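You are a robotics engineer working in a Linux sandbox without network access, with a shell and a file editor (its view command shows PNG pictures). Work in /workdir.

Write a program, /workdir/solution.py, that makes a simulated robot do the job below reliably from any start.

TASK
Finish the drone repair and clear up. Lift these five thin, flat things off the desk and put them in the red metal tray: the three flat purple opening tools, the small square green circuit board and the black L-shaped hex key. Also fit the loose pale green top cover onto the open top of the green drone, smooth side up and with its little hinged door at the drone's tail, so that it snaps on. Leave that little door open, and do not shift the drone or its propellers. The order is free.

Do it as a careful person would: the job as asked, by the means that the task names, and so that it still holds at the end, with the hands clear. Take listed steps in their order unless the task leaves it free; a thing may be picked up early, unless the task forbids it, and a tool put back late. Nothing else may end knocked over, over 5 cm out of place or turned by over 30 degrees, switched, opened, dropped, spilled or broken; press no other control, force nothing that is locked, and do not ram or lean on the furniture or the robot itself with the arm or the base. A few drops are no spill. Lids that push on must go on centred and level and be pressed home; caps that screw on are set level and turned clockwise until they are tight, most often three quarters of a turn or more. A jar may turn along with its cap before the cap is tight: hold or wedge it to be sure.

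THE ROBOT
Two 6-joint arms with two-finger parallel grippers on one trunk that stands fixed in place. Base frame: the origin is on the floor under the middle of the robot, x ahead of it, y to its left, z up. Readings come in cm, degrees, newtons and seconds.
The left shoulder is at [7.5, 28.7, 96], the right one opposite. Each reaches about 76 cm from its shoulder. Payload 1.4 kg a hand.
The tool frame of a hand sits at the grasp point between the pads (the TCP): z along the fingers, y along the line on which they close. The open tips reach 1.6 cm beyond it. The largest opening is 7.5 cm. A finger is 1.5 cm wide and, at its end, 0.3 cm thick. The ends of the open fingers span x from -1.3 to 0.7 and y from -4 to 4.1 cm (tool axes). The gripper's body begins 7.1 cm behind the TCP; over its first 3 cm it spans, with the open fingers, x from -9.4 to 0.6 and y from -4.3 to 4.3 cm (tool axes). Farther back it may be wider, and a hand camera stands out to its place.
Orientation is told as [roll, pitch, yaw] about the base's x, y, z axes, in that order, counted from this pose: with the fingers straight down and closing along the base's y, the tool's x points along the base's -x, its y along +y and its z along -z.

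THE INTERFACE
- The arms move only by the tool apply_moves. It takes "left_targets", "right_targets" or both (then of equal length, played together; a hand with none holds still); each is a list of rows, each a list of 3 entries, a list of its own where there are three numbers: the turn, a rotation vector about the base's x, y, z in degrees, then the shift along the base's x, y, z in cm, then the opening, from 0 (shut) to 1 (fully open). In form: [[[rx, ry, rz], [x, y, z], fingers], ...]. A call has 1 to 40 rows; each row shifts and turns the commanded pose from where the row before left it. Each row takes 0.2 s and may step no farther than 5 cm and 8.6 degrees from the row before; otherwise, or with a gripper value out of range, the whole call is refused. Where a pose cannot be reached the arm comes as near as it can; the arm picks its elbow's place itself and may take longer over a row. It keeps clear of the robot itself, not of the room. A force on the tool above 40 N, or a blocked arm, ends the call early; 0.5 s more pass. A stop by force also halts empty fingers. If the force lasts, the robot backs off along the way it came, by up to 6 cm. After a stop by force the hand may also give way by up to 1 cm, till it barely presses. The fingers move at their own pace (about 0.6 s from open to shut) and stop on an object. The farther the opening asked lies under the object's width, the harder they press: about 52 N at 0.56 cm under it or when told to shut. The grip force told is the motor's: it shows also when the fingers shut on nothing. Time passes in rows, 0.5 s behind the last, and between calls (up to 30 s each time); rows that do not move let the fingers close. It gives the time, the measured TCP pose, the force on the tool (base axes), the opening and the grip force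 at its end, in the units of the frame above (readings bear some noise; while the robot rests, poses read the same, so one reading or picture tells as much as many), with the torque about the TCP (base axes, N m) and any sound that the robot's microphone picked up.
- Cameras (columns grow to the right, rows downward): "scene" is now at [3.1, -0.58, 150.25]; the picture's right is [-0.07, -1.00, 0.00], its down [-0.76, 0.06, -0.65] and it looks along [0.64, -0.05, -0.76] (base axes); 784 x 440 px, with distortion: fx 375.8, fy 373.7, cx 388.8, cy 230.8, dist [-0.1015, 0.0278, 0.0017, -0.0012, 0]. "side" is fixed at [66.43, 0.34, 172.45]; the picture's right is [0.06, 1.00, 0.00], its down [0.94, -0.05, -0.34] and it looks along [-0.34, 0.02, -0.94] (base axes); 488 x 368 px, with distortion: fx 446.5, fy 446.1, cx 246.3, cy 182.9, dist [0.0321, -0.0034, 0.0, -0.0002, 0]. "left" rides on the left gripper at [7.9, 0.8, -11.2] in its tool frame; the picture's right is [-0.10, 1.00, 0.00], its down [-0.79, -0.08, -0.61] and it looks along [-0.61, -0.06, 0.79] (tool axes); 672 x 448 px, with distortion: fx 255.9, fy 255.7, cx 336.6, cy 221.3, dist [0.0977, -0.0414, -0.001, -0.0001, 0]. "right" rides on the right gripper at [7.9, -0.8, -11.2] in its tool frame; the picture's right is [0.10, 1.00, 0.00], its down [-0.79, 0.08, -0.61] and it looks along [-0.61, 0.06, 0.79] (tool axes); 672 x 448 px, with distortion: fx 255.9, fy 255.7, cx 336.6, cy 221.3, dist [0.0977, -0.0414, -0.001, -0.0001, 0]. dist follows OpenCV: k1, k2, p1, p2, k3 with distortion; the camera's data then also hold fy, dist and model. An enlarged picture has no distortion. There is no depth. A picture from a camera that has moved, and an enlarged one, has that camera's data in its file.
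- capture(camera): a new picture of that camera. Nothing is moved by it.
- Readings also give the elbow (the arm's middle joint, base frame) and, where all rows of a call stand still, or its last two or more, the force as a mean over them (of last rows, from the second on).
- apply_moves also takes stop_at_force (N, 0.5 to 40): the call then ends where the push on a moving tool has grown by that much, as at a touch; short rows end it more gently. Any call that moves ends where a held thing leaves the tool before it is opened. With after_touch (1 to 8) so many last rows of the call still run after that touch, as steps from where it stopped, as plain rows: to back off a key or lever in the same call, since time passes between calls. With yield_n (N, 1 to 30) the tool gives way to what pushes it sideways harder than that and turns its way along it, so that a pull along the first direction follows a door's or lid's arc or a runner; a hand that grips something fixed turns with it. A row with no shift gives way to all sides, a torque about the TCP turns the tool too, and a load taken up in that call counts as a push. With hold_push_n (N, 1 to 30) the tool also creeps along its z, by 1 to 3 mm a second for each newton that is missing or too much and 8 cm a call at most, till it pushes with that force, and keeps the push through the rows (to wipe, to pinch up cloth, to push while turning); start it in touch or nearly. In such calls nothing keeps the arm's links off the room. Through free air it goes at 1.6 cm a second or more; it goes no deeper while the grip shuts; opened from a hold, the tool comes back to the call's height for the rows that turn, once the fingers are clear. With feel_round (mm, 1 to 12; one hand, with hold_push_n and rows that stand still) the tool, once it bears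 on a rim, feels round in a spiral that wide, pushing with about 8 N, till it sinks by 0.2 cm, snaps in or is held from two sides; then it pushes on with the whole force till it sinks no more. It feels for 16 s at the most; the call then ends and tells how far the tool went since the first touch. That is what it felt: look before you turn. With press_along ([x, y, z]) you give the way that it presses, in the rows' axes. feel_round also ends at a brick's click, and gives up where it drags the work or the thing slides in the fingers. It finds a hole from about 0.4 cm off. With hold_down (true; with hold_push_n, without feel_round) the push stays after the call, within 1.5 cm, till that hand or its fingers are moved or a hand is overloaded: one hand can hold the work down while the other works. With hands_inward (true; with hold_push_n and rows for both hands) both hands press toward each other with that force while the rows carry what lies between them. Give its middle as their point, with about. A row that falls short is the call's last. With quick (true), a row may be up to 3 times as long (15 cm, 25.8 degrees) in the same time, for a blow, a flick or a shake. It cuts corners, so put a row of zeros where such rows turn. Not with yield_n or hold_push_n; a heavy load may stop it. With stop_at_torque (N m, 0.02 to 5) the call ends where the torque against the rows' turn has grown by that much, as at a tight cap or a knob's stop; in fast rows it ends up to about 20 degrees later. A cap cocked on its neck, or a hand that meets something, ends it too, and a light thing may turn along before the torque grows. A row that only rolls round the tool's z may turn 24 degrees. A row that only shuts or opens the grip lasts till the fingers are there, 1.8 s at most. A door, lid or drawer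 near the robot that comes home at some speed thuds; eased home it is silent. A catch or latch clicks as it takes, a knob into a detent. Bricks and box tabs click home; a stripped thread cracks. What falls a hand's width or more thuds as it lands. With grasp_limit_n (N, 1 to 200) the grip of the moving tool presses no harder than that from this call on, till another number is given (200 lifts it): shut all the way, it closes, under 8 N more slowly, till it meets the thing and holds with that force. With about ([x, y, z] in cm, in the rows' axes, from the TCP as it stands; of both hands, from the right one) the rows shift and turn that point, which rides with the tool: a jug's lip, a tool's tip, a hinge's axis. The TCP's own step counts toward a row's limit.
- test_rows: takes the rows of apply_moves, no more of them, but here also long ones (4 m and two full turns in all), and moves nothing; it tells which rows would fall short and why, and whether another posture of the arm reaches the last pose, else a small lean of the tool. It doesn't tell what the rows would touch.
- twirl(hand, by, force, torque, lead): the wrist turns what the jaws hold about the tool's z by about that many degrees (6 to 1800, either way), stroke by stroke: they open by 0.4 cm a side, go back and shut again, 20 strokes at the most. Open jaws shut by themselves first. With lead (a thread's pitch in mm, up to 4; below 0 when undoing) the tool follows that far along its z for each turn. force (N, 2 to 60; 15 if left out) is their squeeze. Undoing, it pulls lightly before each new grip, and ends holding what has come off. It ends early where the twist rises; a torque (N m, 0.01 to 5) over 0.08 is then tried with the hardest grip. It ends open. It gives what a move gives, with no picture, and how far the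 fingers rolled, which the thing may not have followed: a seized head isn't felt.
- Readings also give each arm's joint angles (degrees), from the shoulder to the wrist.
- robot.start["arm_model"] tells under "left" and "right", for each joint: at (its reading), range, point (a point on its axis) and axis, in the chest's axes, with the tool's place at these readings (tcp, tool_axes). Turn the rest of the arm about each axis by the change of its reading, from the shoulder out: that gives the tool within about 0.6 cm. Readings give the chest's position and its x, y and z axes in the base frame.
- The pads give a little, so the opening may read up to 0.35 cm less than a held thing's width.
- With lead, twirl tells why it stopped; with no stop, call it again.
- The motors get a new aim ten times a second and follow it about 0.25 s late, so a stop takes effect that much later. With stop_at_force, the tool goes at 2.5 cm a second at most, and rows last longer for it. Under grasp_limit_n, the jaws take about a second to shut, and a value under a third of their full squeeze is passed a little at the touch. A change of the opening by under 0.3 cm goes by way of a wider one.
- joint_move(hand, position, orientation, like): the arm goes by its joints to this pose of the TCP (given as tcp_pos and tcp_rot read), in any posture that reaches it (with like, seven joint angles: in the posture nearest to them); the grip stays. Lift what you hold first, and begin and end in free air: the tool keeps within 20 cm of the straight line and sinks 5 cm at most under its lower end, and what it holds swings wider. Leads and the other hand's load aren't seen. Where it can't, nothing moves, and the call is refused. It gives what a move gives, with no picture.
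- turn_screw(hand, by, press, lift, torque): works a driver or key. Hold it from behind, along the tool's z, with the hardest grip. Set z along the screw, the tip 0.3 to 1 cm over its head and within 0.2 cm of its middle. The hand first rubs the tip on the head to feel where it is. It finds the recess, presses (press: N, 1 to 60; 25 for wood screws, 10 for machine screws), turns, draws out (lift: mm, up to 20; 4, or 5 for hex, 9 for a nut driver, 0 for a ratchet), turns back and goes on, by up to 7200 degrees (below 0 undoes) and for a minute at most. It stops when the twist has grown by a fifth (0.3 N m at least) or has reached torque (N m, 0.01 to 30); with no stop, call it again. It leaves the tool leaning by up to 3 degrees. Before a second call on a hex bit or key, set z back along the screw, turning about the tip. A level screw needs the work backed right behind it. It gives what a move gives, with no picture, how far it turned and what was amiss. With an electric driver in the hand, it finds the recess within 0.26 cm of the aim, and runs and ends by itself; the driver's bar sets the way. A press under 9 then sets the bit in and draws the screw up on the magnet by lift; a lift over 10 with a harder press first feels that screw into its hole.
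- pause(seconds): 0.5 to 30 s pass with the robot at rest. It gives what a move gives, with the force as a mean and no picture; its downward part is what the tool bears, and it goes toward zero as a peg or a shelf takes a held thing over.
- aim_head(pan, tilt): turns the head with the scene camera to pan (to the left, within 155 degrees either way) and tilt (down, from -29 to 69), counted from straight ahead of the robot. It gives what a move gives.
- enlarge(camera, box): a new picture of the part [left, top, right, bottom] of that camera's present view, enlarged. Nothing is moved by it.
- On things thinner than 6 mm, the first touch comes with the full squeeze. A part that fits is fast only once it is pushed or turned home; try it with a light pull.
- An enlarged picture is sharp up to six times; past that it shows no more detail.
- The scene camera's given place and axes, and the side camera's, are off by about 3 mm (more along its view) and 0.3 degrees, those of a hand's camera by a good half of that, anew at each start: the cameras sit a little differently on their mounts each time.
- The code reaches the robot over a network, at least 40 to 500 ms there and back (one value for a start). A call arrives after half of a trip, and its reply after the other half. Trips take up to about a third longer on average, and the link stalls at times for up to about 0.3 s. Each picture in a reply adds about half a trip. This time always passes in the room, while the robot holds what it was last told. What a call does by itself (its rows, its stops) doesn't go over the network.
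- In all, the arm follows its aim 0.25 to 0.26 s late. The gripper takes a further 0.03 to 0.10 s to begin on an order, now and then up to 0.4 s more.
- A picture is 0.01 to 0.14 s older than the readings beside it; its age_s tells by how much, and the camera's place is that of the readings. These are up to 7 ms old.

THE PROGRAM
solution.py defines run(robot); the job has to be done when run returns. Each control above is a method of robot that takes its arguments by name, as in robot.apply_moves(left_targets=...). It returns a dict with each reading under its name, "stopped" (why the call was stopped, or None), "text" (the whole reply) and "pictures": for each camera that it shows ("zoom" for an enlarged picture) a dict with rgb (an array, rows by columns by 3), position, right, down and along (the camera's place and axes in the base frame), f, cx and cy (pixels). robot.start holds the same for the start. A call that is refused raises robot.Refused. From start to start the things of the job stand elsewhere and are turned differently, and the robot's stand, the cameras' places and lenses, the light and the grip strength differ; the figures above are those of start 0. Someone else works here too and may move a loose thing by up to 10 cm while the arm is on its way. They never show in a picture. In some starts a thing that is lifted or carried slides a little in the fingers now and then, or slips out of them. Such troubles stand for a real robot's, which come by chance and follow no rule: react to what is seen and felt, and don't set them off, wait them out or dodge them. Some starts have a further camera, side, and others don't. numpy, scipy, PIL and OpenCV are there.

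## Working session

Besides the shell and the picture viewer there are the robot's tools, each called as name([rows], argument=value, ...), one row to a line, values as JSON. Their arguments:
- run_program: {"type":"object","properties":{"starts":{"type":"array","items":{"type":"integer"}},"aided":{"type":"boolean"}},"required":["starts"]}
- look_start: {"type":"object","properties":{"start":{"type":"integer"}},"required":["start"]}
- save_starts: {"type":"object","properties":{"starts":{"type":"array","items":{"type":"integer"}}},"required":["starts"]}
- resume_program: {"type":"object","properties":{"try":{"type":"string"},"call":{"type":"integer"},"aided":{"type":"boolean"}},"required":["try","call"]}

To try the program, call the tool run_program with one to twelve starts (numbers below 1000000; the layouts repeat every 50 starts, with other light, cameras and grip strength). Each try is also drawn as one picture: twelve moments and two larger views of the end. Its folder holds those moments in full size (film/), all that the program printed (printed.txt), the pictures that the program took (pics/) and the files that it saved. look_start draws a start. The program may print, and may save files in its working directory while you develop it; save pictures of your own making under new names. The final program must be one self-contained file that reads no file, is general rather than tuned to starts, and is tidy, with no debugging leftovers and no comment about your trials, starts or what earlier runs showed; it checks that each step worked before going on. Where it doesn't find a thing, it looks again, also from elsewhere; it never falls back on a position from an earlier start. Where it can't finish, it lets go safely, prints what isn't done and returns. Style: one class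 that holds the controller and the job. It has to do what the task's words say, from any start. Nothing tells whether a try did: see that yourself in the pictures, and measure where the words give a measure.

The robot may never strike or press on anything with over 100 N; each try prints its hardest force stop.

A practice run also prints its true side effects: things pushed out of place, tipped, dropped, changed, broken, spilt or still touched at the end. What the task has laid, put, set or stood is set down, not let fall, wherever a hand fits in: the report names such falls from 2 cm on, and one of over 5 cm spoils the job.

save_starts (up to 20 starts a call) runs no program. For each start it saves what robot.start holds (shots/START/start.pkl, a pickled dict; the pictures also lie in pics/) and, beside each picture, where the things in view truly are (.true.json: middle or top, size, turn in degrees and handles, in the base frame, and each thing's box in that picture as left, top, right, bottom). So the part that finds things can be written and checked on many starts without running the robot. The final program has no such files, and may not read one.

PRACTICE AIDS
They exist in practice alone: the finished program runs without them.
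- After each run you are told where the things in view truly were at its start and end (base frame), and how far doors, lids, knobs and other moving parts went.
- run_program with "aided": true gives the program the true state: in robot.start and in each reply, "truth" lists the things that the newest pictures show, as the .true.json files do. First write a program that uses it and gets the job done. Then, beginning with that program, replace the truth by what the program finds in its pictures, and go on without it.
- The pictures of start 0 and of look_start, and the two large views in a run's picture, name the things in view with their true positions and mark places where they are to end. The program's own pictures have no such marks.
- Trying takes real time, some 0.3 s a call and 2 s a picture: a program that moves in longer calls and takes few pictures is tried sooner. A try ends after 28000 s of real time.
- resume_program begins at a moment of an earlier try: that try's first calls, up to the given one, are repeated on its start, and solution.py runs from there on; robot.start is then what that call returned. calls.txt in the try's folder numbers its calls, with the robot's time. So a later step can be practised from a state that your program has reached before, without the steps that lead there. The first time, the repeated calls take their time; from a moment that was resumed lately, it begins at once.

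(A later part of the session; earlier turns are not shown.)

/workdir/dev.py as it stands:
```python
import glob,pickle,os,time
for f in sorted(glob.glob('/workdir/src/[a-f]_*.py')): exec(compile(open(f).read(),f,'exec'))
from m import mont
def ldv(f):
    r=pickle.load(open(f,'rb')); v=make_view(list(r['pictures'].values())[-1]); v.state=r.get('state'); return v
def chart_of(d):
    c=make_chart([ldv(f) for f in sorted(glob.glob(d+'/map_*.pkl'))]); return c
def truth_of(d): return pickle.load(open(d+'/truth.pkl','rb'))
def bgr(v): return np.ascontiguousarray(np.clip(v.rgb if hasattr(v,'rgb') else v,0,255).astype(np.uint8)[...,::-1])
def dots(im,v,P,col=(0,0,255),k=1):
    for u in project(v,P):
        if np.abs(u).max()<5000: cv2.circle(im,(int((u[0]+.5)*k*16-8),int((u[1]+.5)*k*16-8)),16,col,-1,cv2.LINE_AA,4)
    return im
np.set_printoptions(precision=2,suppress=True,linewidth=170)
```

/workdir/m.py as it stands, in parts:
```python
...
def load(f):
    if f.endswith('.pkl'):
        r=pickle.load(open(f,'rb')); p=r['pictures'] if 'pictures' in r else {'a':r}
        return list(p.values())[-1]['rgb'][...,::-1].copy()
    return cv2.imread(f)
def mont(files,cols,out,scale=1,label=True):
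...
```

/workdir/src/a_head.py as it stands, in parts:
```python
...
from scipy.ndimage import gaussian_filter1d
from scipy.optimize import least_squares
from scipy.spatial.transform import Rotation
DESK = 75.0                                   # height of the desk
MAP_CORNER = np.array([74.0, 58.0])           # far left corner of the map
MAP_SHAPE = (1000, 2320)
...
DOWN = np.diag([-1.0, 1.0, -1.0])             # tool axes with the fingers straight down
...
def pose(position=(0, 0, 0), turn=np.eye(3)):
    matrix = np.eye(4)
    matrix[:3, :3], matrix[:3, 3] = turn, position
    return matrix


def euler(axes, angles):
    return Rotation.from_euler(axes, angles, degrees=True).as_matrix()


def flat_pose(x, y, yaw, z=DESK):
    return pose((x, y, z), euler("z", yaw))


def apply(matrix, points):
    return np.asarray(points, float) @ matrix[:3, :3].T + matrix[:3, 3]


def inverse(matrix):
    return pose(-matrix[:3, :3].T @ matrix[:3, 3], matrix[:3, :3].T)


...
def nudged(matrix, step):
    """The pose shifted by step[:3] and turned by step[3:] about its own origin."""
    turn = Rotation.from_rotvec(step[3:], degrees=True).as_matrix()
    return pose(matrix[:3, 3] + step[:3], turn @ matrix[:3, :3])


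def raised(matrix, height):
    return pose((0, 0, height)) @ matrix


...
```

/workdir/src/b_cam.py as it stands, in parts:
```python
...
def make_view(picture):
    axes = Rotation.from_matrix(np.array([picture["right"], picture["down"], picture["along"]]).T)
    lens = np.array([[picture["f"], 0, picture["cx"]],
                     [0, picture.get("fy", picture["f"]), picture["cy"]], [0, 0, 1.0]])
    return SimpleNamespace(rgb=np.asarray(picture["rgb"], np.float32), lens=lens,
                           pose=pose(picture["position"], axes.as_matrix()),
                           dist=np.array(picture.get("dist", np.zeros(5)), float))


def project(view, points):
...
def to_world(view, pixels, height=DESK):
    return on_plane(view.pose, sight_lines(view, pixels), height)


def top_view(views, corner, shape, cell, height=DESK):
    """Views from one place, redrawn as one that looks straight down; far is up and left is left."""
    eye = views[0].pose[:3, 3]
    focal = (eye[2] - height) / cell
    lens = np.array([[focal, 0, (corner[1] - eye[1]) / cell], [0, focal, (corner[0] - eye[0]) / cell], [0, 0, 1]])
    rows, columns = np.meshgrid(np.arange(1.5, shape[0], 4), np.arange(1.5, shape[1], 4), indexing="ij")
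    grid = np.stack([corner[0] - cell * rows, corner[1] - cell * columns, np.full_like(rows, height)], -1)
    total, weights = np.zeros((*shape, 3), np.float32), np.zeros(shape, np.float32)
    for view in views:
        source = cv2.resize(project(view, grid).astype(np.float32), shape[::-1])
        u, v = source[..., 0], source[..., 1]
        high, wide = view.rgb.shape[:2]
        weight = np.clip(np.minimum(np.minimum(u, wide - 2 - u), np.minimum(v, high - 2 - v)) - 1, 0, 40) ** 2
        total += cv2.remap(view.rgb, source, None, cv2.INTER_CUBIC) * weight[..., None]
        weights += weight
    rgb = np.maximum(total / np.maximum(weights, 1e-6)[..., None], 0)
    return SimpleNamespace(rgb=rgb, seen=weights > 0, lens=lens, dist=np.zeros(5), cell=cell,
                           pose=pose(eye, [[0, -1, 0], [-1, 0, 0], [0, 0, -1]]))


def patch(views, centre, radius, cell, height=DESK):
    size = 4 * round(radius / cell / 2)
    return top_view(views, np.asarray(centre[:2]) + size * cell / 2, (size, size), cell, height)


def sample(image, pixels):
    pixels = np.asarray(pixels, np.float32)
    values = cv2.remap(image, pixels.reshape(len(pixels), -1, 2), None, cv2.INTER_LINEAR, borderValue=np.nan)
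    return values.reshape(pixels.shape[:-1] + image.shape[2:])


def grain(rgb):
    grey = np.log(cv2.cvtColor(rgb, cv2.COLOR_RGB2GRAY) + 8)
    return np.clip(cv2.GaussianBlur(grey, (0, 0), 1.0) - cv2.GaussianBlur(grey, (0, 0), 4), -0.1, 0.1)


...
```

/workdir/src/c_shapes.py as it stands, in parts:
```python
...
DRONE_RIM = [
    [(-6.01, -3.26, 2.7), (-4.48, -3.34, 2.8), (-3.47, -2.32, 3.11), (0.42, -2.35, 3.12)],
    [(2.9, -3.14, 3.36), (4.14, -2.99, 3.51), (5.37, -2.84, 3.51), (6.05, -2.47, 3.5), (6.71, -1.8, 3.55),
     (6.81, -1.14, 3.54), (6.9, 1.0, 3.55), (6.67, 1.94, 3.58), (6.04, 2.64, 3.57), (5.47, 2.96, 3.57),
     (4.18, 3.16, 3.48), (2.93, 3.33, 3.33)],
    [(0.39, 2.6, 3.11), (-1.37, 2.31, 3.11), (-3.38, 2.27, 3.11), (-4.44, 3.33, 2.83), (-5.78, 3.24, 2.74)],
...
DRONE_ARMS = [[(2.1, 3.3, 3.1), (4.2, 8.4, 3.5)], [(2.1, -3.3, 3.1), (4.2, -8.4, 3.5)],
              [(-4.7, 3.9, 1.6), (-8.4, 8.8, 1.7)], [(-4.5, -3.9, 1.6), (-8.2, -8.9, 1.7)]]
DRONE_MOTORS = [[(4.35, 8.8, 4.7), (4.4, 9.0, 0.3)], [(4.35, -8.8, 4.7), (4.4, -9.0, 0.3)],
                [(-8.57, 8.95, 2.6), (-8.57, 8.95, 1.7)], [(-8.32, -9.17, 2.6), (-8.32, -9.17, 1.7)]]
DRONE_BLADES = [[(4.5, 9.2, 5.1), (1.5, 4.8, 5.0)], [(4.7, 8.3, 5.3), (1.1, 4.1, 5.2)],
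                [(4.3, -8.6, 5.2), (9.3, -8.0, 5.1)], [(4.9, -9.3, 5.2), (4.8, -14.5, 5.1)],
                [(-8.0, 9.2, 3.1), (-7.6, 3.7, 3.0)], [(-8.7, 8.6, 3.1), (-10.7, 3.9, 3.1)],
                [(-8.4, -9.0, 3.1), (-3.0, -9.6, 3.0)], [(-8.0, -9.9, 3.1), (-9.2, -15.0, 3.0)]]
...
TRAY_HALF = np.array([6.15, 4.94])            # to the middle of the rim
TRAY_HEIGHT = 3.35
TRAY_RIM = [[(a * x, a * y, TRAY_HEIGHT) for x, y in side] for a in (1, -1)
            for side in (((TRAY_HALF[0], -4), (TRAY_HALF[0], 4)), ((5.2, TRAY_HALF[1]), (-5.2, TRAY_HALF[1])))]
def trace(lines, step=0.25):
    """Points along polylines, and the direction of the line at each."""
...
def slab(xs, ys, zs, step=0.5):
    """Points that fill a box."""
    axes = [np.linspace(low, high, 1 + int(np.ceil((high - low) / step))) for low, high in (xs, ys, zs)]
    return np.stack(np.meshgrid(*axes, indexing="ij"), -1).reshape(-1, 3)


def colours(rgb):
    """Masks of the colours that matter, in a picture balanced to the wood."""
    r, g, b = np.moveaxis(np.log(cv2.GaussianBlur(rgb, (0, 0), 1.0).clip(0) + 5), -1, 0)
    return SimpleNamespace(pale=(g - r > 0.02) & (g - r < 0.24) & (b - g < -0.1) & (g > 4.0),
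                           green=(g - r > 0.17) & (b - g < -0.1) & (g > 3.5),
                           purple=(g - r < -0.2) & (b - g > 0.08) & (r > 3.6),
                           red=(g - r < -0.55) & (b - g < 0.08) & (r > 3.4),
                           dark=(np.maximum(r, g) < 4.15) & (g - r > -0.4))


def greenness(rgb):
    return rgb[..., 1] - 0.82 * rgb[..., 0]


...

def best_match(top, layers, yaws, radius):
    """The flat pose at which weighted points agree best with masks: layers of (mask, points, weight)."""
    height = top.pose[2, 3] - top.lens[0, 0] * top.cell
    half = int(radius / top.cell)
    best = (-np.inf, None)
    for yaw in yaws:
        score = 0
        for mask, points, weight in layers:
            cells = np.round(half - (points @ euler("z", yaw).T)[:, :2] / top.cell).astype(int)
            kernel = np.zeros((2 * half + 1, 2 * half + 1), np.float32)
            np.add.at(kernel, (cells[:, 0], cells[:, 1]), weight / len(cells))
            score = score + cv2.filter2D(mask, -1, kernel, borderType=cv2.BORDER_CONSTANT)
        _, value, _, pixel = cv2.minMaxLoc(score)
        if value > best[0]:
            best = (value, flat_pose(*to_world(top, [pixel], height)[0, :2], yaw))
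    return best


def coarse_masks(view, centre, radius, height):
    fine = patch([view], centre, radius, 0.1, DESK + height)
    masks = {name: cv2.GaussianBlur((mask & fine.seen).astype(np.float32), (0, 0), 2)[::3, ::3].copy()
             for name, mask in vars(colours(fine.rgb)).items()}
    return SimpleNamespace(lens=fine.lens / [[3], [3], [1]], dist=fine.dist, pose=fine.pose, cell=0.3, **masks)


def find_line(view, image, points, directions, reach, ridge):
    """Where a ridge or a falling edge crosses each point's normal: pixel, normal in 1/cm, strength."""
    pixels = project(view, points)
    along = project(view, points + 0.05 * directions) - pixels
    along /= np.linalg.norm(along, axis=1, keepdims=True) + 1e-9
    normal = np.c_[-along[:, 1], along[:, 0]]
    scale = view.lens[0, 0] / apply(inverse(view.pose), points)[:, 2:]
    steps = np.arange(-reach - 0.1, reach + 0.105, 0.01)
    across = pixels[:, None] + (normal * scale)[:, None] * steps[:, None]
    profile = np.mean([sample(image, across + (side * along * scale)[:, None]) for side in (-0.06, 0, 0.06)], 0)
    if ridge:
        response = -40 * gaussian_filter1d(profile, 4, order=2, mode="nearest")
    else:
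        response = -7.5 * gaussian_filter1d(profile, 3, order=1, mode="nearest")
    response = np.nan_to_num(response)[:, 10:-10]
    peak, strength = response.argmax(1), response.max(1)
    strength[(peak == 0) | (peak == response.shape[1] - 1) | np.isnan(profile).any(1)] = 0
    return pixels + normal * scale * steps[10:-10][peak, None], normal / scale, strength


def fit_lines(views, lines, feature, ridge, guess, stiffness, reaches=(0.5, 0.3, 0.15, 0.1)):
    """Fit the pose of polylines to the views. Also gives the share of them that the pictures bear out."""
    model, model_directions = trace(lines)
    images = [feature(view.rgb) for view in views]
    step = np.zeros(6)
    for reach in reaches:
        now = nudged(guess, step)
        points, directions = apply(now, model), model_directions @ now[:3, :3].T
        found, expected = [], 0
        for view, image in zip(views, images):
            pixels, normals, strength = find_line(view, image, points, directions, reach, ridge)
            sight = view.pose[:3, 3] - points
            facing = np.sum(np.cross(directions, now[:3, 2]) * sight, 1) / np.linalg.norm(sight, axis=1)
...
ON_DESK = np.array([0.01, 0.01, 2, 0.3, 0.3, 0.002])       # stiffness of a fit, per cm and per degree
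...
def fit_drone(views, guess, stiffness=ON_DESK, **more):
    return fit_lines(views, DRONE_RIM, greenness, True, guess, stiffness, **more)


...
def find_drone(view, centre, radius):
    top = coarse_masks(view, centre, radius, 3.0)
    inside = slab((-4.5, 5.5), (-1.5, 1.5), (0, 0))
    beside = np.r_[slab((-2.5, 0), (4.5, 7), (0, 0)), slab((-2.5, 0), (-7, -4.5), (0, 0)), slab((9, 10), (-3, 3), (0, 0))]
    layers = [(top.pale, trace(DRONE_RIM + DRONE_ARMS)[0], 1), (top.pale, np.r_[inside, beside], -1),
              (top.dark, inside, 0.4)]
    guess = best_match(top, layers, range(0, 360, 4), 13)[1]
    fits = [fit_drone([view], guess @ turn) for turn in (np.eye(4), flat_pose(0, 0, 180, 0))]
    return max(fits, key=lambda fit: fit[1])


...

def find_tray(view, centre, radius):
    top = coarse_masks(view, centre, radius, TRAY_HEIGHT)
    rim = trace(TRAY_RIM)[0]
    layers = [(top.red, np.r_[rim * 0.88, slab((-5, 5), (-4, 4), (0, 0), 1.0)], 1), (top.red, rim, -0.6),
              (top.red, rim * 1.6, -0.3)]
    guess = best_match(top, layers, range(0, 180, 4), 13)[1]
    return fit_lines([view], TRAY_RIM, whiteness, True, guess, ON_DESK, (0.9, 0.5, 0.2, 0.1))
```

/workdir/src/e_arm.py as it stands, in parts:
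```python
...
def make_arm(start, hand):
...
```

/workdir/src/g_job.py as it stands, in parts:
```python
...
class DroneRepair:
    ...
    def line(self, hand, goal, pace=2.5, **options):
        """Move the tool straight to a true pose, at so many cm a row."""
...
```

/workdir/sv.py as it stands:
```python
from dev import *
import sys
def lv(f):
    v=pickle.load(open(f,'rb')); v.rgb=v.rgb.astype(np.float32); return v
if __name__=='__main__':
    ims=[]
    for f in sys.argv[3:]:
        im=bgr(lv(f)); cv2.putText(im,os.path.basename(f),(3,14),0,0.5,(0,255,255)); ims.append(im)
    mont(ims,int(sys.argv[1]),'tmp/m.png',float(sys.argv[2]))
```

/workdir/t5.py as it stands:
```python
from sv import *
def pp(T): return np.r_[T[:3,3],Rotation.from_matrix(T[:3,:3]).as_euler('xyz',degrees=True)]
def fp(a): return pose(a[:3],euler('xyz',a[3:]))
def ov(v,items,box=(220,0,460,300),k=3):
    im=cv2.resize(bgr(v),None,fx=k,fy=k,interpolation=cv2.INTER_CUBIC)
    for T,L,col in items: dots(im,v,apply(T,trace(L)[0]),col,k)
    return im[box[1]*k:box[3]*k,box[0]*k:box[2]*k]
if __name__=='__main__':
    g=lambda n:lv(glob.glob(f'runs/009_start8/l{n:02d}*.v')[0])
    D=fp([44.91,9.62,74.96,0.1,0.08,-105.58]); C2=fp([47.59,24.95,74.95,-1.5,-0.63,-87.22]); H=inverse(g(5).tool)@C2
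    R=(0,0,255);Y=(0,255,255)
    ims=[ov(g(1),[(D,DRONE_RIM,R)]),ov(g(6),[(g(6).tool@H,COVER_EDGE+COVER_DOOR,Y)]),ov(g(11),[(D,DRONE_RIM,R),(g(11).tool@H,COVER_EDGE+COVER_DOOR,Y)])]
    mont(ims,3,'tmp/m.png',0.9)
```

View /workdir/tmp/m.png

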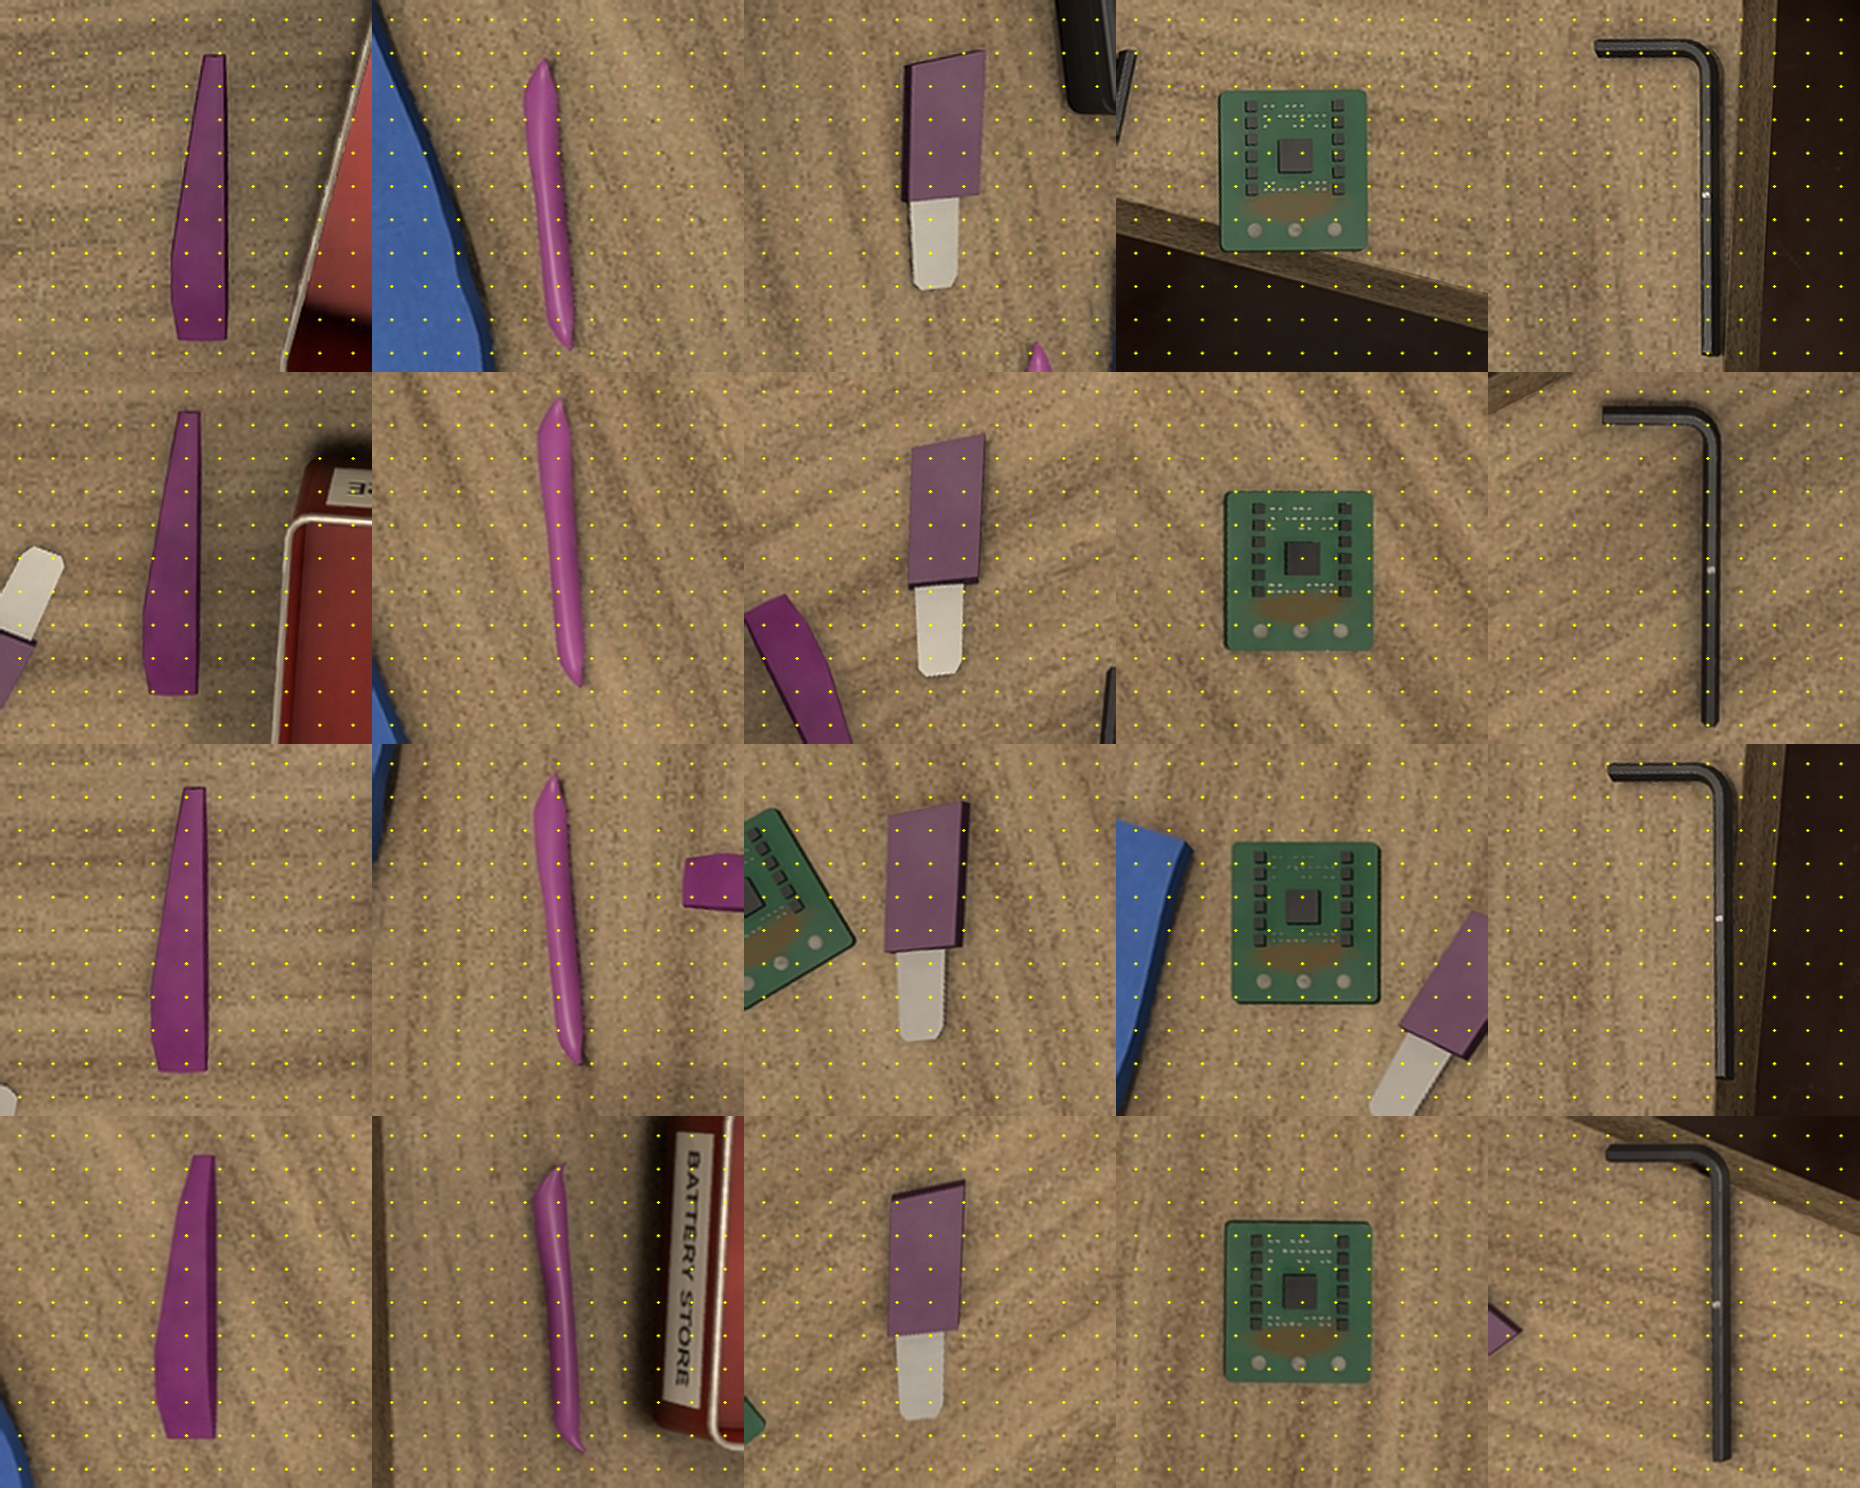

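```bash
cd /workdir && python3 - <<'E'
s=open('src/c_shapes.py').read()
s=s.replace('''                           green=(g - r > 0.17) & (b - g < -0.1) & (g > 3.5),
''','''                           green=(g - r > -0.03) & (b - g < -0.02) & (g > 3.5),
''')
s=s.replace('''                           dark=(np.maximum(r, g) < 4.15) & (g - r > -0.4))''','''                           dark=dark, grey=dark | (np.abs(g - r) < 0.17) & (np.abs(b - g) < 0.19))''')
s=s.replace('''    return SimpleNamespace(pale=''','''    dark = (np.maximum(r, g) < 4.0) & (g - r > -0.4)
    return SimpleNamespace(pale=''')
a=s.index("def coarse_masks"); b=s.index("def find_line")
s=s[:a]+'''def colour_masks(view, centre, radius, height, shrink=3):
    """Soft colour masks of a part of the desk as seen from above, in cells of shrink mm."""
    fine = patch([view], centre, radius, 0.1, DESK + height)
    masks = {name: cv2.GaussianBlur((mask & fine.seen).astype(np.float32), (0, 0), 0.55 * shrink + 0.3)[::shrink, ::shrink].copy()
             for name, mask in vars(colours(fine.rgb)).items()}
    return SimpleNamespace(lens=fine.lens / [[shrink], [shrink], [1]], dist=fine.dist, pose=fine.pose,
                           cell=0.1 * shrink, seen=fine.seen[::shrink, ::shrink], **masks)


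'''+s[b:]
s=s.replace("coarse_masks","colour_masks")
open('src/c_shapes.py','w').write(s)
s=open('src/b_cam.py').read()
s=s.replace('''        total += cv2.remap(view.rgb''','''        if view.hidden is not None:
            weight *= cv2.remap(view.hidden, source, None, cv2.INTER_NEAREST) == 0
        total += cv2.remap(view.rgb''')
s=s.replace('''    return SimpleNamespace(rgb=np.asarray(picture["rgb"], np.float32), lens=lens,''','''    return SimpleNamespace(rgb=np.asarray(picture["rgb"], np.float32), lens=lens, hidden=None,''')
s=s.replace('''seen=weights > 0, lens=lens, dist=np.zeros(5), cell=cell,''','''seen=weights > 0, lens=lens, dist=np.zeros(5), cell=cell, hidden=None,''')
s=s.replace('''def grain(rgb):''','''def hiding(view, solids):
    """A copy of the view in which convex solids, given by points, are blanked out."""
    hidden = np.zeros(view.rgb.shape[:2], np.uint8) if view.hidden is None else view.hidden.copy()
    for solid in solids:
        pixels = project(view, solid).clip(-9000, 9000).round().astype(np.int32)
        cv2.fillConvexPoly(hidden, cv2.convexHull(pixels), 1)
    return SimpleNamespace(**{**vars(view), "hidden": hidden})


def grain(rgb):''')
open('src/b_cam.py','w').write(s)
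E
cat > src/d_things.py <<'E'

# ---------------------------------------------------------------- the flat things
# Each has a colour, the outline of that colour, any further part, and places to pinch it:
# x, y, the direction square to the pinch, and the width there.

def flat_thing(colour, outline, pinches, blade=()):
    corners = np.array(outline, np.float32)
    grid = slab((-6, 6), (-4, 4), (0, 0), 0.1)
    depth = np.array([cv2.pointPolygonTest(corners, (float(x), float(y)), True) for x, y, _ in grid])
    steel = slab(*blade, (0, 0), 0.3) if blade else np.zeros((0, 3))
    return SimpleNamespace(colour=colour, pinches=pinches, blade=steel,
                           inside=grid[(depth > 0.04) & (depth < 0.55)][::3], around=grid[np.abs(depth + 0.35) < 0.1][::3],
                           body=np.r_[trace([np.c_[np.r_[corners, corners[:1]], np.zeros(len(corners) + 1)]], 0.5)[0],
                                      np.c_[corners, np.zeros(len(corners))], steel[::2]])


THINGS = {
    "board": flat_thing("green", [(2.4, 2.2), (-2.4, 2.2), (-2.4, -2.2), (2.4, -2.2)],
                        [(0, 0, 0, 4.4), (0, 0, 90, 4.8)]),
    "case opener": flat_thing("purple", [(3.2, 1.07), (-0.85, 1.07), (-0.85, -1.07), (3.55, -1.07)],
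                              [(0.6, 0, 0, 2.15), (1.6, 0, 0, 2.15)], blade=((-3.6, -1.0), (-0.6, 0.6))),
    "wedge": flat_thing("purple", [(4.25, 0.27), (-1.8, 0.82), (-3.0, 0.75), (-4.27, 0.43), (-4.15, -1.02), (4.3, -0.27)],
                        [(-0.7, 0, 0, 1.45), (0.5, 0, 0, 1.25), (-2.0, 0, 0, 1.65)]),
    "pry tool": flat_thing("purple", [(4.35, 0), (3.7, 0.38), (-3.7, 0.38), (-4.35, 0), (-3.7, -0.38), (3.7, -0.38)],
                           [(0, 0, 0, 0.75), (1.3, 0, 0, 0.75), (-1.3, 0, 0, 0.75)]),
    "hex key": flat_thing("grey", [(4.75, 3.35), (4.25, 3.35), (4.25, 0.7), (3.8, 0.25), (-4.75, 0.25), (-4.75, -0.25),
                                   (4.05, -0.25), (4.75, 0.45)],
                          [(1.0, 0, 0, 0.5), (-0.4, 0, 0, 0.5), (2.0, 0, 0, 0.5)]),
}
OVER = pose(turn=np.diag([1.0, -1.0, -1.0]))               # turns a flat thing on its back


def find_thing(name, view, centre, radius, height=0.0, yaws=range(0, 360, 6)):
    """The pose of a flat thing, lying either way up, and how well it matches (1 at best)."""
    thing = THINGS[name]
    coarse, fine = (colour_masks(view, centre, radius, height + 0.3, shrink) for shrink in (2, 1))
    results = []
    for side in (np.eye(4), OVER)[:1 if name in ("board", "pry tool") else 2]:
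        def layers(top):
            mask = getattr(top, thing.colour)
            parts = [(mask, thing.inside, 1.0), (mask, thing.around, -1.0), (top.grey, thing.blade, 0.2)]
            return [(mask, apply(side, points), weight) for mask, points, weight in parts if len(points)]

        guess, parts = best_match(coarse, layers(coarse), yaws, 6.5)[1], layers(fine)

        def placed(step):
            return nudged(guess, np.r_[step[:2], 0, 0, 0, 10 * step[2]])

        def misfit(step):
            lying = raised(placed(step), height + 0.3)
            return -sum(weight * np.nan_to_num(sample(mask, project(fine, apply(lying, points)))).mean()
                        for mask, points, weight in parts)

        fit = minimize(misfit, np.zeros(3), method="Nelder-Mead",
                       options={"initial_simplex": np.r_[np.zeros((1, 3)), 0.2 * np.eye(3)], "xatol": 0.01})
        results.append((raised(placed(fit.x), height) @ side, -fit.fun / (1.2 if len(thing.blade) else 1)))
    return max(results, key=lambda result: result[1])

E
sed -i 's/^from scipy.optimize import least_squares/from scipy.optimize import least_squares, minimize/' src/a_head.py
cat > t8.py <<'E'
from sv import *
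N={'wedge':'wide opening wedge','pry tool':'pry tool','case opener':'steel case opener','board':'spare motor board','hex key':'hex key'}
for s in range(12):
    c=lv(f'tmp/chart{s}.v'); c.hidden=None; tr=truth_of(f'runs/006_start{s}'); row=[]; t0=time.time()
    for n in THINGS:
        T,q=find_thing(n,c,(47,-24),32); t=tr[N[n]]; e=T[:2,3]-t['centre'][:2]
        body=apply(T,THINGS[n].body); hull=np.r_[body+[.6,.6,0],body+[-.6,.6,0],body+[.6,-.6,0],body+[-.6,-.6,0]]
        q2=find_thing(n,hiding(c,[hull]),(47,-24),32)[1] if s%3==0 else -1
        row.append('%s %.2f/%.2f d%.1f %s'%(n[:3],q,q2,np.linalg.norm(e),'F' if T[2,2]<0 else '-'))
    print(s,' | '.join(row),'%.1fs'%(time.time()-t0))
E
python3 t8.py
```

```text
0 boa 0.98/0.46 d0.5 - | cas 0.91/0.45 d0.6 - | wed 0.97/0.65 d0.6 - | pry 0.97/0.72 d0.5 - | hex 0.88/0.77 d1.1 - 42.1s
1 boa 0.97/-1.00 d0.4 - | cas 0.86/-1.00 d0.5 - | wed 0.97/-1.00 d0.3 - | pry 0.95/-1.00 d0.3 - | hex 0.86/-1.00 d1.8 - 22.4s
2 boa 0.97/-1.00 d0.4 - | cas 0.86/-1.00 d0.4 - | wed 0.98/-1.00 d0.3 - | pry 0.96/-1.00 d0.5 - | hex 0.82/-1.00 d1.1 - 23.2s
3 boa 0.98/0.45 d0.5 - | cas 0.86/0.41 d0.5 - | wed 0.96/0.61 d0.6 - | pry 0.94/0.73 d0.5 - | hex 0.88/0.73 d1.4 - 42.0s
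4 boa 0.98/-1.00 d0.3 - | cas 0.91/-1.00 d0.4 - | wed 0.98/-1.00 d0.1 - | pry 0.97/-1.00 d0.3 - | hex 0.88/-1.00 d1.5 - 20.3s
5 boa 0.98/-1.00 d0.2 - | cas 0.91/-1.00 d0.3 - | wed 0.97/-1.00 d0.1 - | pry 0.95/-1.00 d0.3 - | hex 0.84/-1.00 d1.8 - 19.7s
6 boa 0.97/0.37 d0.3 - | cas 0.89/0.50 d0.4 - | wed 0.97/0.59 d0.1 - | pry 0.94/0.70 d0.3 - | hex 0.88/0.72 d1.7 - 40.5s
7 boa 0.98/-1.00 d0.3 - | cas 0.90/-1.00 d0.4 - | wed 0.97/-1.00 d0.5 - | pry 0.95/-1.00 d0.4 - | hex 0.89/-1.00 d1.4 - 19.2s
8 boa 0.98/-1.00 d0.1 - | cas 0.87/-1.00 d0.2 - | wed 0.97/-1.00 d0.3 - | pry 0.95/-1.00 d0.1 - | hex 0.84/-1.00 d1.4 - 18.3s
9 boa 0.98/0.48 d0.3 - | cas 0.91/0.45 d0.4 - | wed 0.97/0.60 d0.4 - | pry 0.94/0.72 d0.3 - | hex 0.84/0.73 d1.7 - 38.2s
10 boa 0.97/-1.00 d0.3 - | cas 0.88/-1.00 d0.3 - | wed 0.97/-1.00 d0.4 - | pry 0.95/-1.00 d0.3 - | hex 0.91/-1.00 d1.3 - 17.9s
11 boa 0.99/-1.00 d0.6 - | cas 0.91/-1.00 d0.8 - | wed 0.97/-1.00 d0.5 - | pry 0.95/-1.00 d0.7 - | hex 0.84/-1.00 d0.9 - 17.9s
```

```bash
cd /workdir && python3 - <<'E'
s=open('src/c_shapes.py').read()
a=s.index("def best_match"); b=s.index("def colour_masks")
s=s[:a]+'''def best_match(top, layers, yaws, radius):
    """The flat pose at which points agree best with colour masks; layers are (colour, points, weight)."""
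    height = top.pose[2, 3] - top.lens[0, 0] * top.cell
    half = int(radius / top.cell)
    best = (-np.inf, None)
    for yaw in yaws:
        kernels = {colour: np.zeros((2 * half + 1, 2 * half + 1), np.float32) for colour, _, _ in layers}
        for colour, points, weight in layers:
            cells = np.round(half - (points @ euler("z", yaw).T)[:, :2] / top.cell).astype(int)
            np.add.at(kernels[colour], (cells[:, 0], cells[:, 1]), weight / len(cells))
        score = sum(cv2.filter2D(top.masks[colour], -1, kernel, borderType=cv2.BORDER_CONSTANT)
                    for colour, kernel in kernels.items())
        _, value, _, pixel = cv2.minMaxLoc(score)
        if value > best[0]:
            best = (value, flat_pose(*to_world(top, [pixel], height)[0, :2], yaw))
    return best


'''+s[b:]
a=s.index("def colour_masks"); b=s.index("def find_line")
s=s[:a]+'''def colour_masks(view, centre, radius, height, shrink=3):
    """Soft colour masks of a part of the desk as seen from above, in cells of shrink mm."""
    fine = patch([view], centre, radius, 0.1, DESK + height)
    masks = {colour: cv2.GaussianBlur((mask & fine.seen).astype(np.float32), (0, 0), 0.55 * shrink + 0.3)
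             for colour, mask in dict(colours(fine.rgb), seen=fine.seen).items()}
    return SimpleNamespace(lens=fine.lens / [[shrink], [shrink], [1]], dist=fine.dist, pose=fine.pose, cell=0.1 * shrink,
                           masks={colour: mask[::shrink, ::shrink].copy() for colour, mask in masks.items()})


'''+s[b:]
a=s.index("    return SimpleNamespace(pale="); b=s.index("def greenness")
s=s[:a]+'''    return {"pale": (g - r > 0.02) & (g - r < 0.24) & (b - g < -0.1) & (g > 4.0),
            "green": (g - r > -0.03) & (b - g < -0.02) & (g > 3.5),
            "purple": (g - r < -0.2) & (b - g > 0.08) & (r > 3.6),
            "red": (g - r < -0.55) & (b - g < 0.08) & (r > 3.4),
            "blue": (b - r > 0.3) & (g > r),
            "wood": (np.abs(g - r + 0.2) < 0.1) & (np.abs(b - g + 0.3) < 0.12) & (r > 4.2),
            "grey": dark | (np.abs(g - r) < 0.17) & (np.abs(b - g) < 0.19),
            "dark": dark}


'''+s[b:]
for c in('pale','dark','red'): s=s.replace(f'(top.{c},',f'("{c}",')
s=s.replace('''    images = [feature(view.rgb) for view in views]
''','''    images = [feature(view.rgb) if view.hidden is None else np.where(view.hidden, np.float32("nan"), feature(view.rgb))
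              for view in views]
''')
s=s.replace('''def find_tray(view''','''def fit_tray(view, guess):
    return fit_lines([view], TRAY_RIM, whiteness, True, guess, ON_DESK, (0.9, 0.5, 0.2, 0.1))


def find_tray(view''').replace('''    guess = best_match(top, layers, range(0, 180, 4), 13)[1]
    return fit_lines([view], TRAY_RIM, whiteness, True, guess, ON_DESK, (0.9, 0.5, 0.2, 0.1))''','''    score, guess = best_match(top, layers, range(0, 180, 4), 13)
    found, share = fit_tray(view, guess)
    return found, share * (score > 0.3)''')
s=s.replace('''    fits = [fit_drone([view], guess @ turn) for turn in (np.eye(4), flat_pose(0, 0, 180, 0))]
    return max(fits, key=lambda fit: fit[1])''','''    return max((fit_drone([view], guess @ flat_pose(0, 0, yaw, 0)) for yaw in (0, -3, 3, 180)), key=lambda fit: fit[1])''')
open('src/c_shapes.py','w').write(s)

s=open('src/d_things.py').read()
a=s.index("def find_thing")
s=s[:a]+'''def thing_layers(name):
    thing = THINGS[name]
    layers = [(thing.colour, thing.inside, 1.0), (thing.colour, thing.around, -1.0)]
    if len(thing.blade):
        return [(colour, points, 0.85 * weight) for colour, points, weight in layers] + [("grey", thing.blade, 0.15)]
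    if name == "hex key":                                  # its short arm tells it from tweezers and cables
        return [(colour, points[part], 0.5 * weight) for colour, points, weight in layers
                for part in (points[:, 1] > 0.8, points[:, 1] <= 0.8)]
    return layers


def fit_thing(name, view, guess):
    """Refine the pose of a flat thing in its plane. Also gives how well it matches (1 at best)."""
    height = guess[2, 3] - DESK + 0.3
    top, layers = colour_masks(view, guess[:3, 3], 8, height, 1), thing_layers(name)

    def placed(step):
        return nudged(guess, np.r_[step[:2], 0, 0, 0, 10 * step[2]])

    def misfit(step):
        total = weights = 0
        for colour, points, weight in layers:
            pixels = project(top, apply(raised(placed(step), 0.3), points))
            total += weight * np.nan_to_num(sample(top.masks[colour], pixels)).mean()
            weights += abs(weight) * np.nan_to_num(sample(top.masks["seen"], pixels)).mean() / 2
        return -total / max(weights, 0.3) + 0.01 * np.sum(step ** 2)

    fit = minimize(misfit, np.zeros(3), method="Nelder-Mead",
                   options={"initial_simplex": np.r_[np.zeros((1, 3)), 0.25 * np.eye(3)], "xatol": 0.01})
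    return placed(fit.x), -fit.fun


def find_thing(name, view, centre, radius, height=0.0):
    """Search for a flat thing, lying either way up."""
    top = colour_masks(view, centre, radius, height + 0.3, 2)
    symmetric = name in ("board", "pry tool")
    fits = []
    for side in (np.eye(4),) if symmetric else (np.eye(4), OVER):
        layers = [(colour, apply(side, points), weight) for colour, points, weight in thing_layers(name)]
        guess = best_match(top, layers, range(0, 180 if symmetric else 360, 6), 6.5)[1]
        fits.append(fit_thing(name, view, raised(guess, height) @ side))
    return max(fits, key=lambda fit: fit[1])

'''
open('src/d_things.py','w').write(s)
E
cat > src/f_plan.py <<'E'

# ---------------------------------------------------------------- the gripper and the room it has

FULL_OPENING = 7.5
TIP = 1.6                                                  # from the TCP to the ends of the fingers
MARGINS = (0.1, 0.25, 0.45, 0.7, 1.1)                      # the grades in which room is measured
RELIEF_CELL = 0.1
WRIST = np.r_[slab((-9.4, 0.6), (-5.5, 5.5), (-7.1, -7.1), 1.5), slab((6.2, 9.6), (-3, 3), (-9.9, -9.9), 1.5),
              slab((11, 11), (-3, 3), (-11.7, -11.7), 1.5)]


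def finger_points(shut, opening, swell=0.0):
    """What the finger on the tool's +y sweeps between two openings."""
    slices = []
    for up in (-swell, 0.4, 0.9, 1.5, 2.1, 2.8, 3.5, 4.3, 5.2, 6.2, 7.4, 8.7):
        outside = opening / 2 + np.interp(up, (0, 2.5, 4.5, 6.8), (0.3, 0.7, 1.5, 2.6))
        slices.append(slab((-0.5 - up - swell, 0.6 + swell), (shut / 2 - swell, outside + swell), (TIP - up, TIP - up),
                           0.45 + up / 8))
    return np.vstack(slices)


def gripper_points(shut, opening):
    finger = finger_points(shut, opening)
    return np.r_[finger, finger * (1, -1, 1), WRIST]


def gripper_solids(tool, opening):
    """Convex parts of the gripper, a little swollen, as its camera sees them."""
    finger = finger_points(opening, opening, 0.2)
    parts = [finger[finger[:, 2] > -2], finger[finger[:, 2] < -1]]
    parts += [part * (1, -1, 1) for part in parts] + [slab((-9.4, 1.2), (-6, 6), (-13, -6.8), 3)]
    return [apply(tool, part) for part in parts]


def tool_pose(point, heading, tilt=0.0, skew=0.0):
    """The tool with its fingertips at a point: tilted about the pinch, camera side down, and skewed across it."""
    turn = euler("ZYX", (heading, -tilt, skew)) @ DOWN
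    return pose(point - turn @ (np.clip(tilt / 30, -0.45, 0.45), 0, TIP), turn)


def cells_of(points):
    """Row and column of points in a relief."""
    cells = np.round((MAP_CORNER - points[..., :2]) / RELIEF_CELL).astype(int)
    return cells[..., 0].clip(0, MAP_SHAPE[0] // 2 - 1), cells[..., 1].clip(0, MAP_SHAPE[1] // 2 - 1)


def disc(radius):
    return cv2.getStructuringElement(cv2.MORPH_ELLIPSE, (2 * round(radius / RELIEF_CELL) + 1,) * 2)


def relief_of(points, radius):
    """A map of heights above the desk, from the points that stand there."""
    relief = np.zeros((MAP_SHAPE[0] // 2, MAP_SHAPE[1] // 2), np.float32)
    np.maximum.at(relief, cells_of(points), points[:, 2] - DESK)
    return cv2.dilate(relief, disc(radius))


def drone_relief(drone, body=True):
    blades = np.array(DRONE_BLADES)
    middles = blades + np.diff(blades, axis=1) * [[0.1], [-0.25]]
    parts = [(trace(blades, 0.1)[0], 0.3, 0.2), (trace(middles, 0.1)[0], 0.75, 0.2),
             (trace(DRONE_MOTORS, 0.1)[0], 1.0, 0.6), (trace(DRONE_ARMS, 0.1)[0], 0.6, 0.4)]
    if body:
        parts += [(trace(DRONE_RIM, 0.1)[0], 0.5, 0.1), (slab((-5.8, 6.2), (-1.5, 1.5), (4, 4)), 1.2, 1.0)]
    return np.max([relief_of(apply(raised(drone, above), points), radius) for points, radius, above in parts], 0)


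def tray_relief(tray):
    corners = [(*(TRAY_HALF * signs), TRAY_HEIGHT) for signs in ((1, 1), (-1, 1), (-1, -1), (1, -1), (1, 1))]
    return relief_of(apply(tray, trace([corners], 0.1)[0]), 0.2)


def in_tray(tray, points, margin=0.0):
    return (np.abs(apply(inverse(tray), points)[..., :2]) < TRAY_HALF - margin).all(-1)


def study_desk(chart):
    """The x of the desk's front edge, and a relief of the large things that stand at the back."""
    masks = colours(chart.rgb[::2, ::2])
    edge = MAP_CORNER[0] - RELIEF_CELL * np.flatnonzero(masks["wood"][:, 60:-60].mean(1) > 0.4).max()
    relief = np.zeros(masks["wood"].shape, np.float32)
    for colour, height in (("blue", 0.6), ("grey", 2.6)):
        solid = cv2.morphologyEx(masks[colour].astype(np.uint8), cv2.MORPH_CLOSE, disc(0.3))
        relief[cv2.morphologyEx(solid, cv2.MORPH_OPEN, disc(3.0)) > 0] = height
    relief[cells_of(np.array([edge + 3, 0]))[0]:] = 0
    return edge, relief


def ceilings(relief, margins=MARGINS):
    """For each margin, the heights that a point must stay above to keep it."""
    grown = [cv2.dilate(relief, disc(margin)) for margin in margins]
    return [np.where(heights > 0, DESK + heights + margin, -np.inf) for heights, margin in zip(grown, margins)]


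def carried(poses, points):
    poses = np.asarray(poses)
    return points @ poses[:, :3, :3].transpose(0, 2, 1) + poses[:, None, :3, 3]


def room(levels, poses, points):
    """For each pose, the widest margin that its points keep; 0 where they would touch."""
    places = carried(poses, points)
    cells = cells_of(places)
    return np.max([margin * (places[..., 2] > level[cells]).all(1) for margin, level in zip(MARGINS, levels)], 0)


def tightness(margin):
    return np.where(margin > 0, 0.5 / np.maximum(margin, 0.1), np.inf)

E
cat > t9.py <<'E'
from t5 import *
st=pickle.load(open('shots/8/start.pkl','rb')); print(make_arm(st,'left').range.T, make_arm(st,'right').range.T)
ims=[]
for n,w in((3,7.2),(5,5.37)):
    v=lv(glob.glob(f'runs/009_start8/l{n:02d}*.v')[0]); v.hidden=None; u=hiding(v,gripper_solids(v.tool,w)); im=bgr(v); im[u.hidden>0]+=np.uint8([0,0,60]); ims.append(im)
v=lv(glob.glob(f'runs/011_start8/l10*.v')[0]); v.hidden=None; u=hiding(v,gripper_solids(v.tool,1.5)); im=bgr(v); im[u.hidden>0]+=np.uint8([0,0,60]); ims.append(im)
for s in(1,6,4):
    c=lv(f'tmp/chart{s}.v'); c.hidden=None; e,r=study_desk(c); D,q=find_drone(c,(47,15),28); Y,qy=find_tray(c,(47,0),28); print(e,q,qy)
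    r=np.max([r,drone_relief(D),tray_relief(Y)],0); im=bgr(c)[::2,::2].copy(); im[...,0]=np.clip(im[...,0]+r*40+60*(r>0),0,255); cv2.line(im,(0,int((74-e)*10)),(1160,int((74-e)*10)),(0,255,255)); ims.append(im[:448,200:872])
mont(ims,3,'tmp/m.png',0.9)
E
python3 t9.py; sed -i 's/for s in range(12)/for s in (0,3,8,9)/' t8.py; python3 t8.py
```

```text
[[-148.  -88.    2.  -88.    2. -118.]
 [ 173.  118.  175.   88.  178.  118.]] [[-148.  -88.    2.  -88.    2. -118.]
 [ 173.  118.  175.   88.  178.  118.]]
28.799999999999997 0.9831932773109243 0.8648648648648649
38.5 0.9747899159663865 1.0
38.8 0.9915966386554622 0.8648648648648649
0 boa 0.98/0.46 d0.5 - | cas 0.98/0.50 d0.6 - | wed 0.97/0.65 d0.6 - | pry 0.97/0.72 d0.6 - | hex 0.86/0.70 d1.1 - 21.4s
3 boa 0.98/0.33 d0.5 - | cas 0.93/0.45 d0.5 - | wed 0.96/0.61 d0.6 - | pry 0.94/0.73 d0.5 - | hex 0.84/0.77 d1.4 - 20.9s
8 boa 0.98/-1.00 d0.1 - | cas 0.94/-1.00 d0.2 - | wed 0.97/-1.00 d0.3 - | pry 0.95/-1.00 d0.1 - | hex 0.81/-1.00 d1.4 - 10.4s
9 boa 0.98/0.44 d0.3 - | cas 0.98/0.49 d0.4 - | wed 0.97/0.61 d0.4 - | pry 0.94/0.72 d0.3 - | hex 0.85/0.36 d1.7 - 22.5s
```

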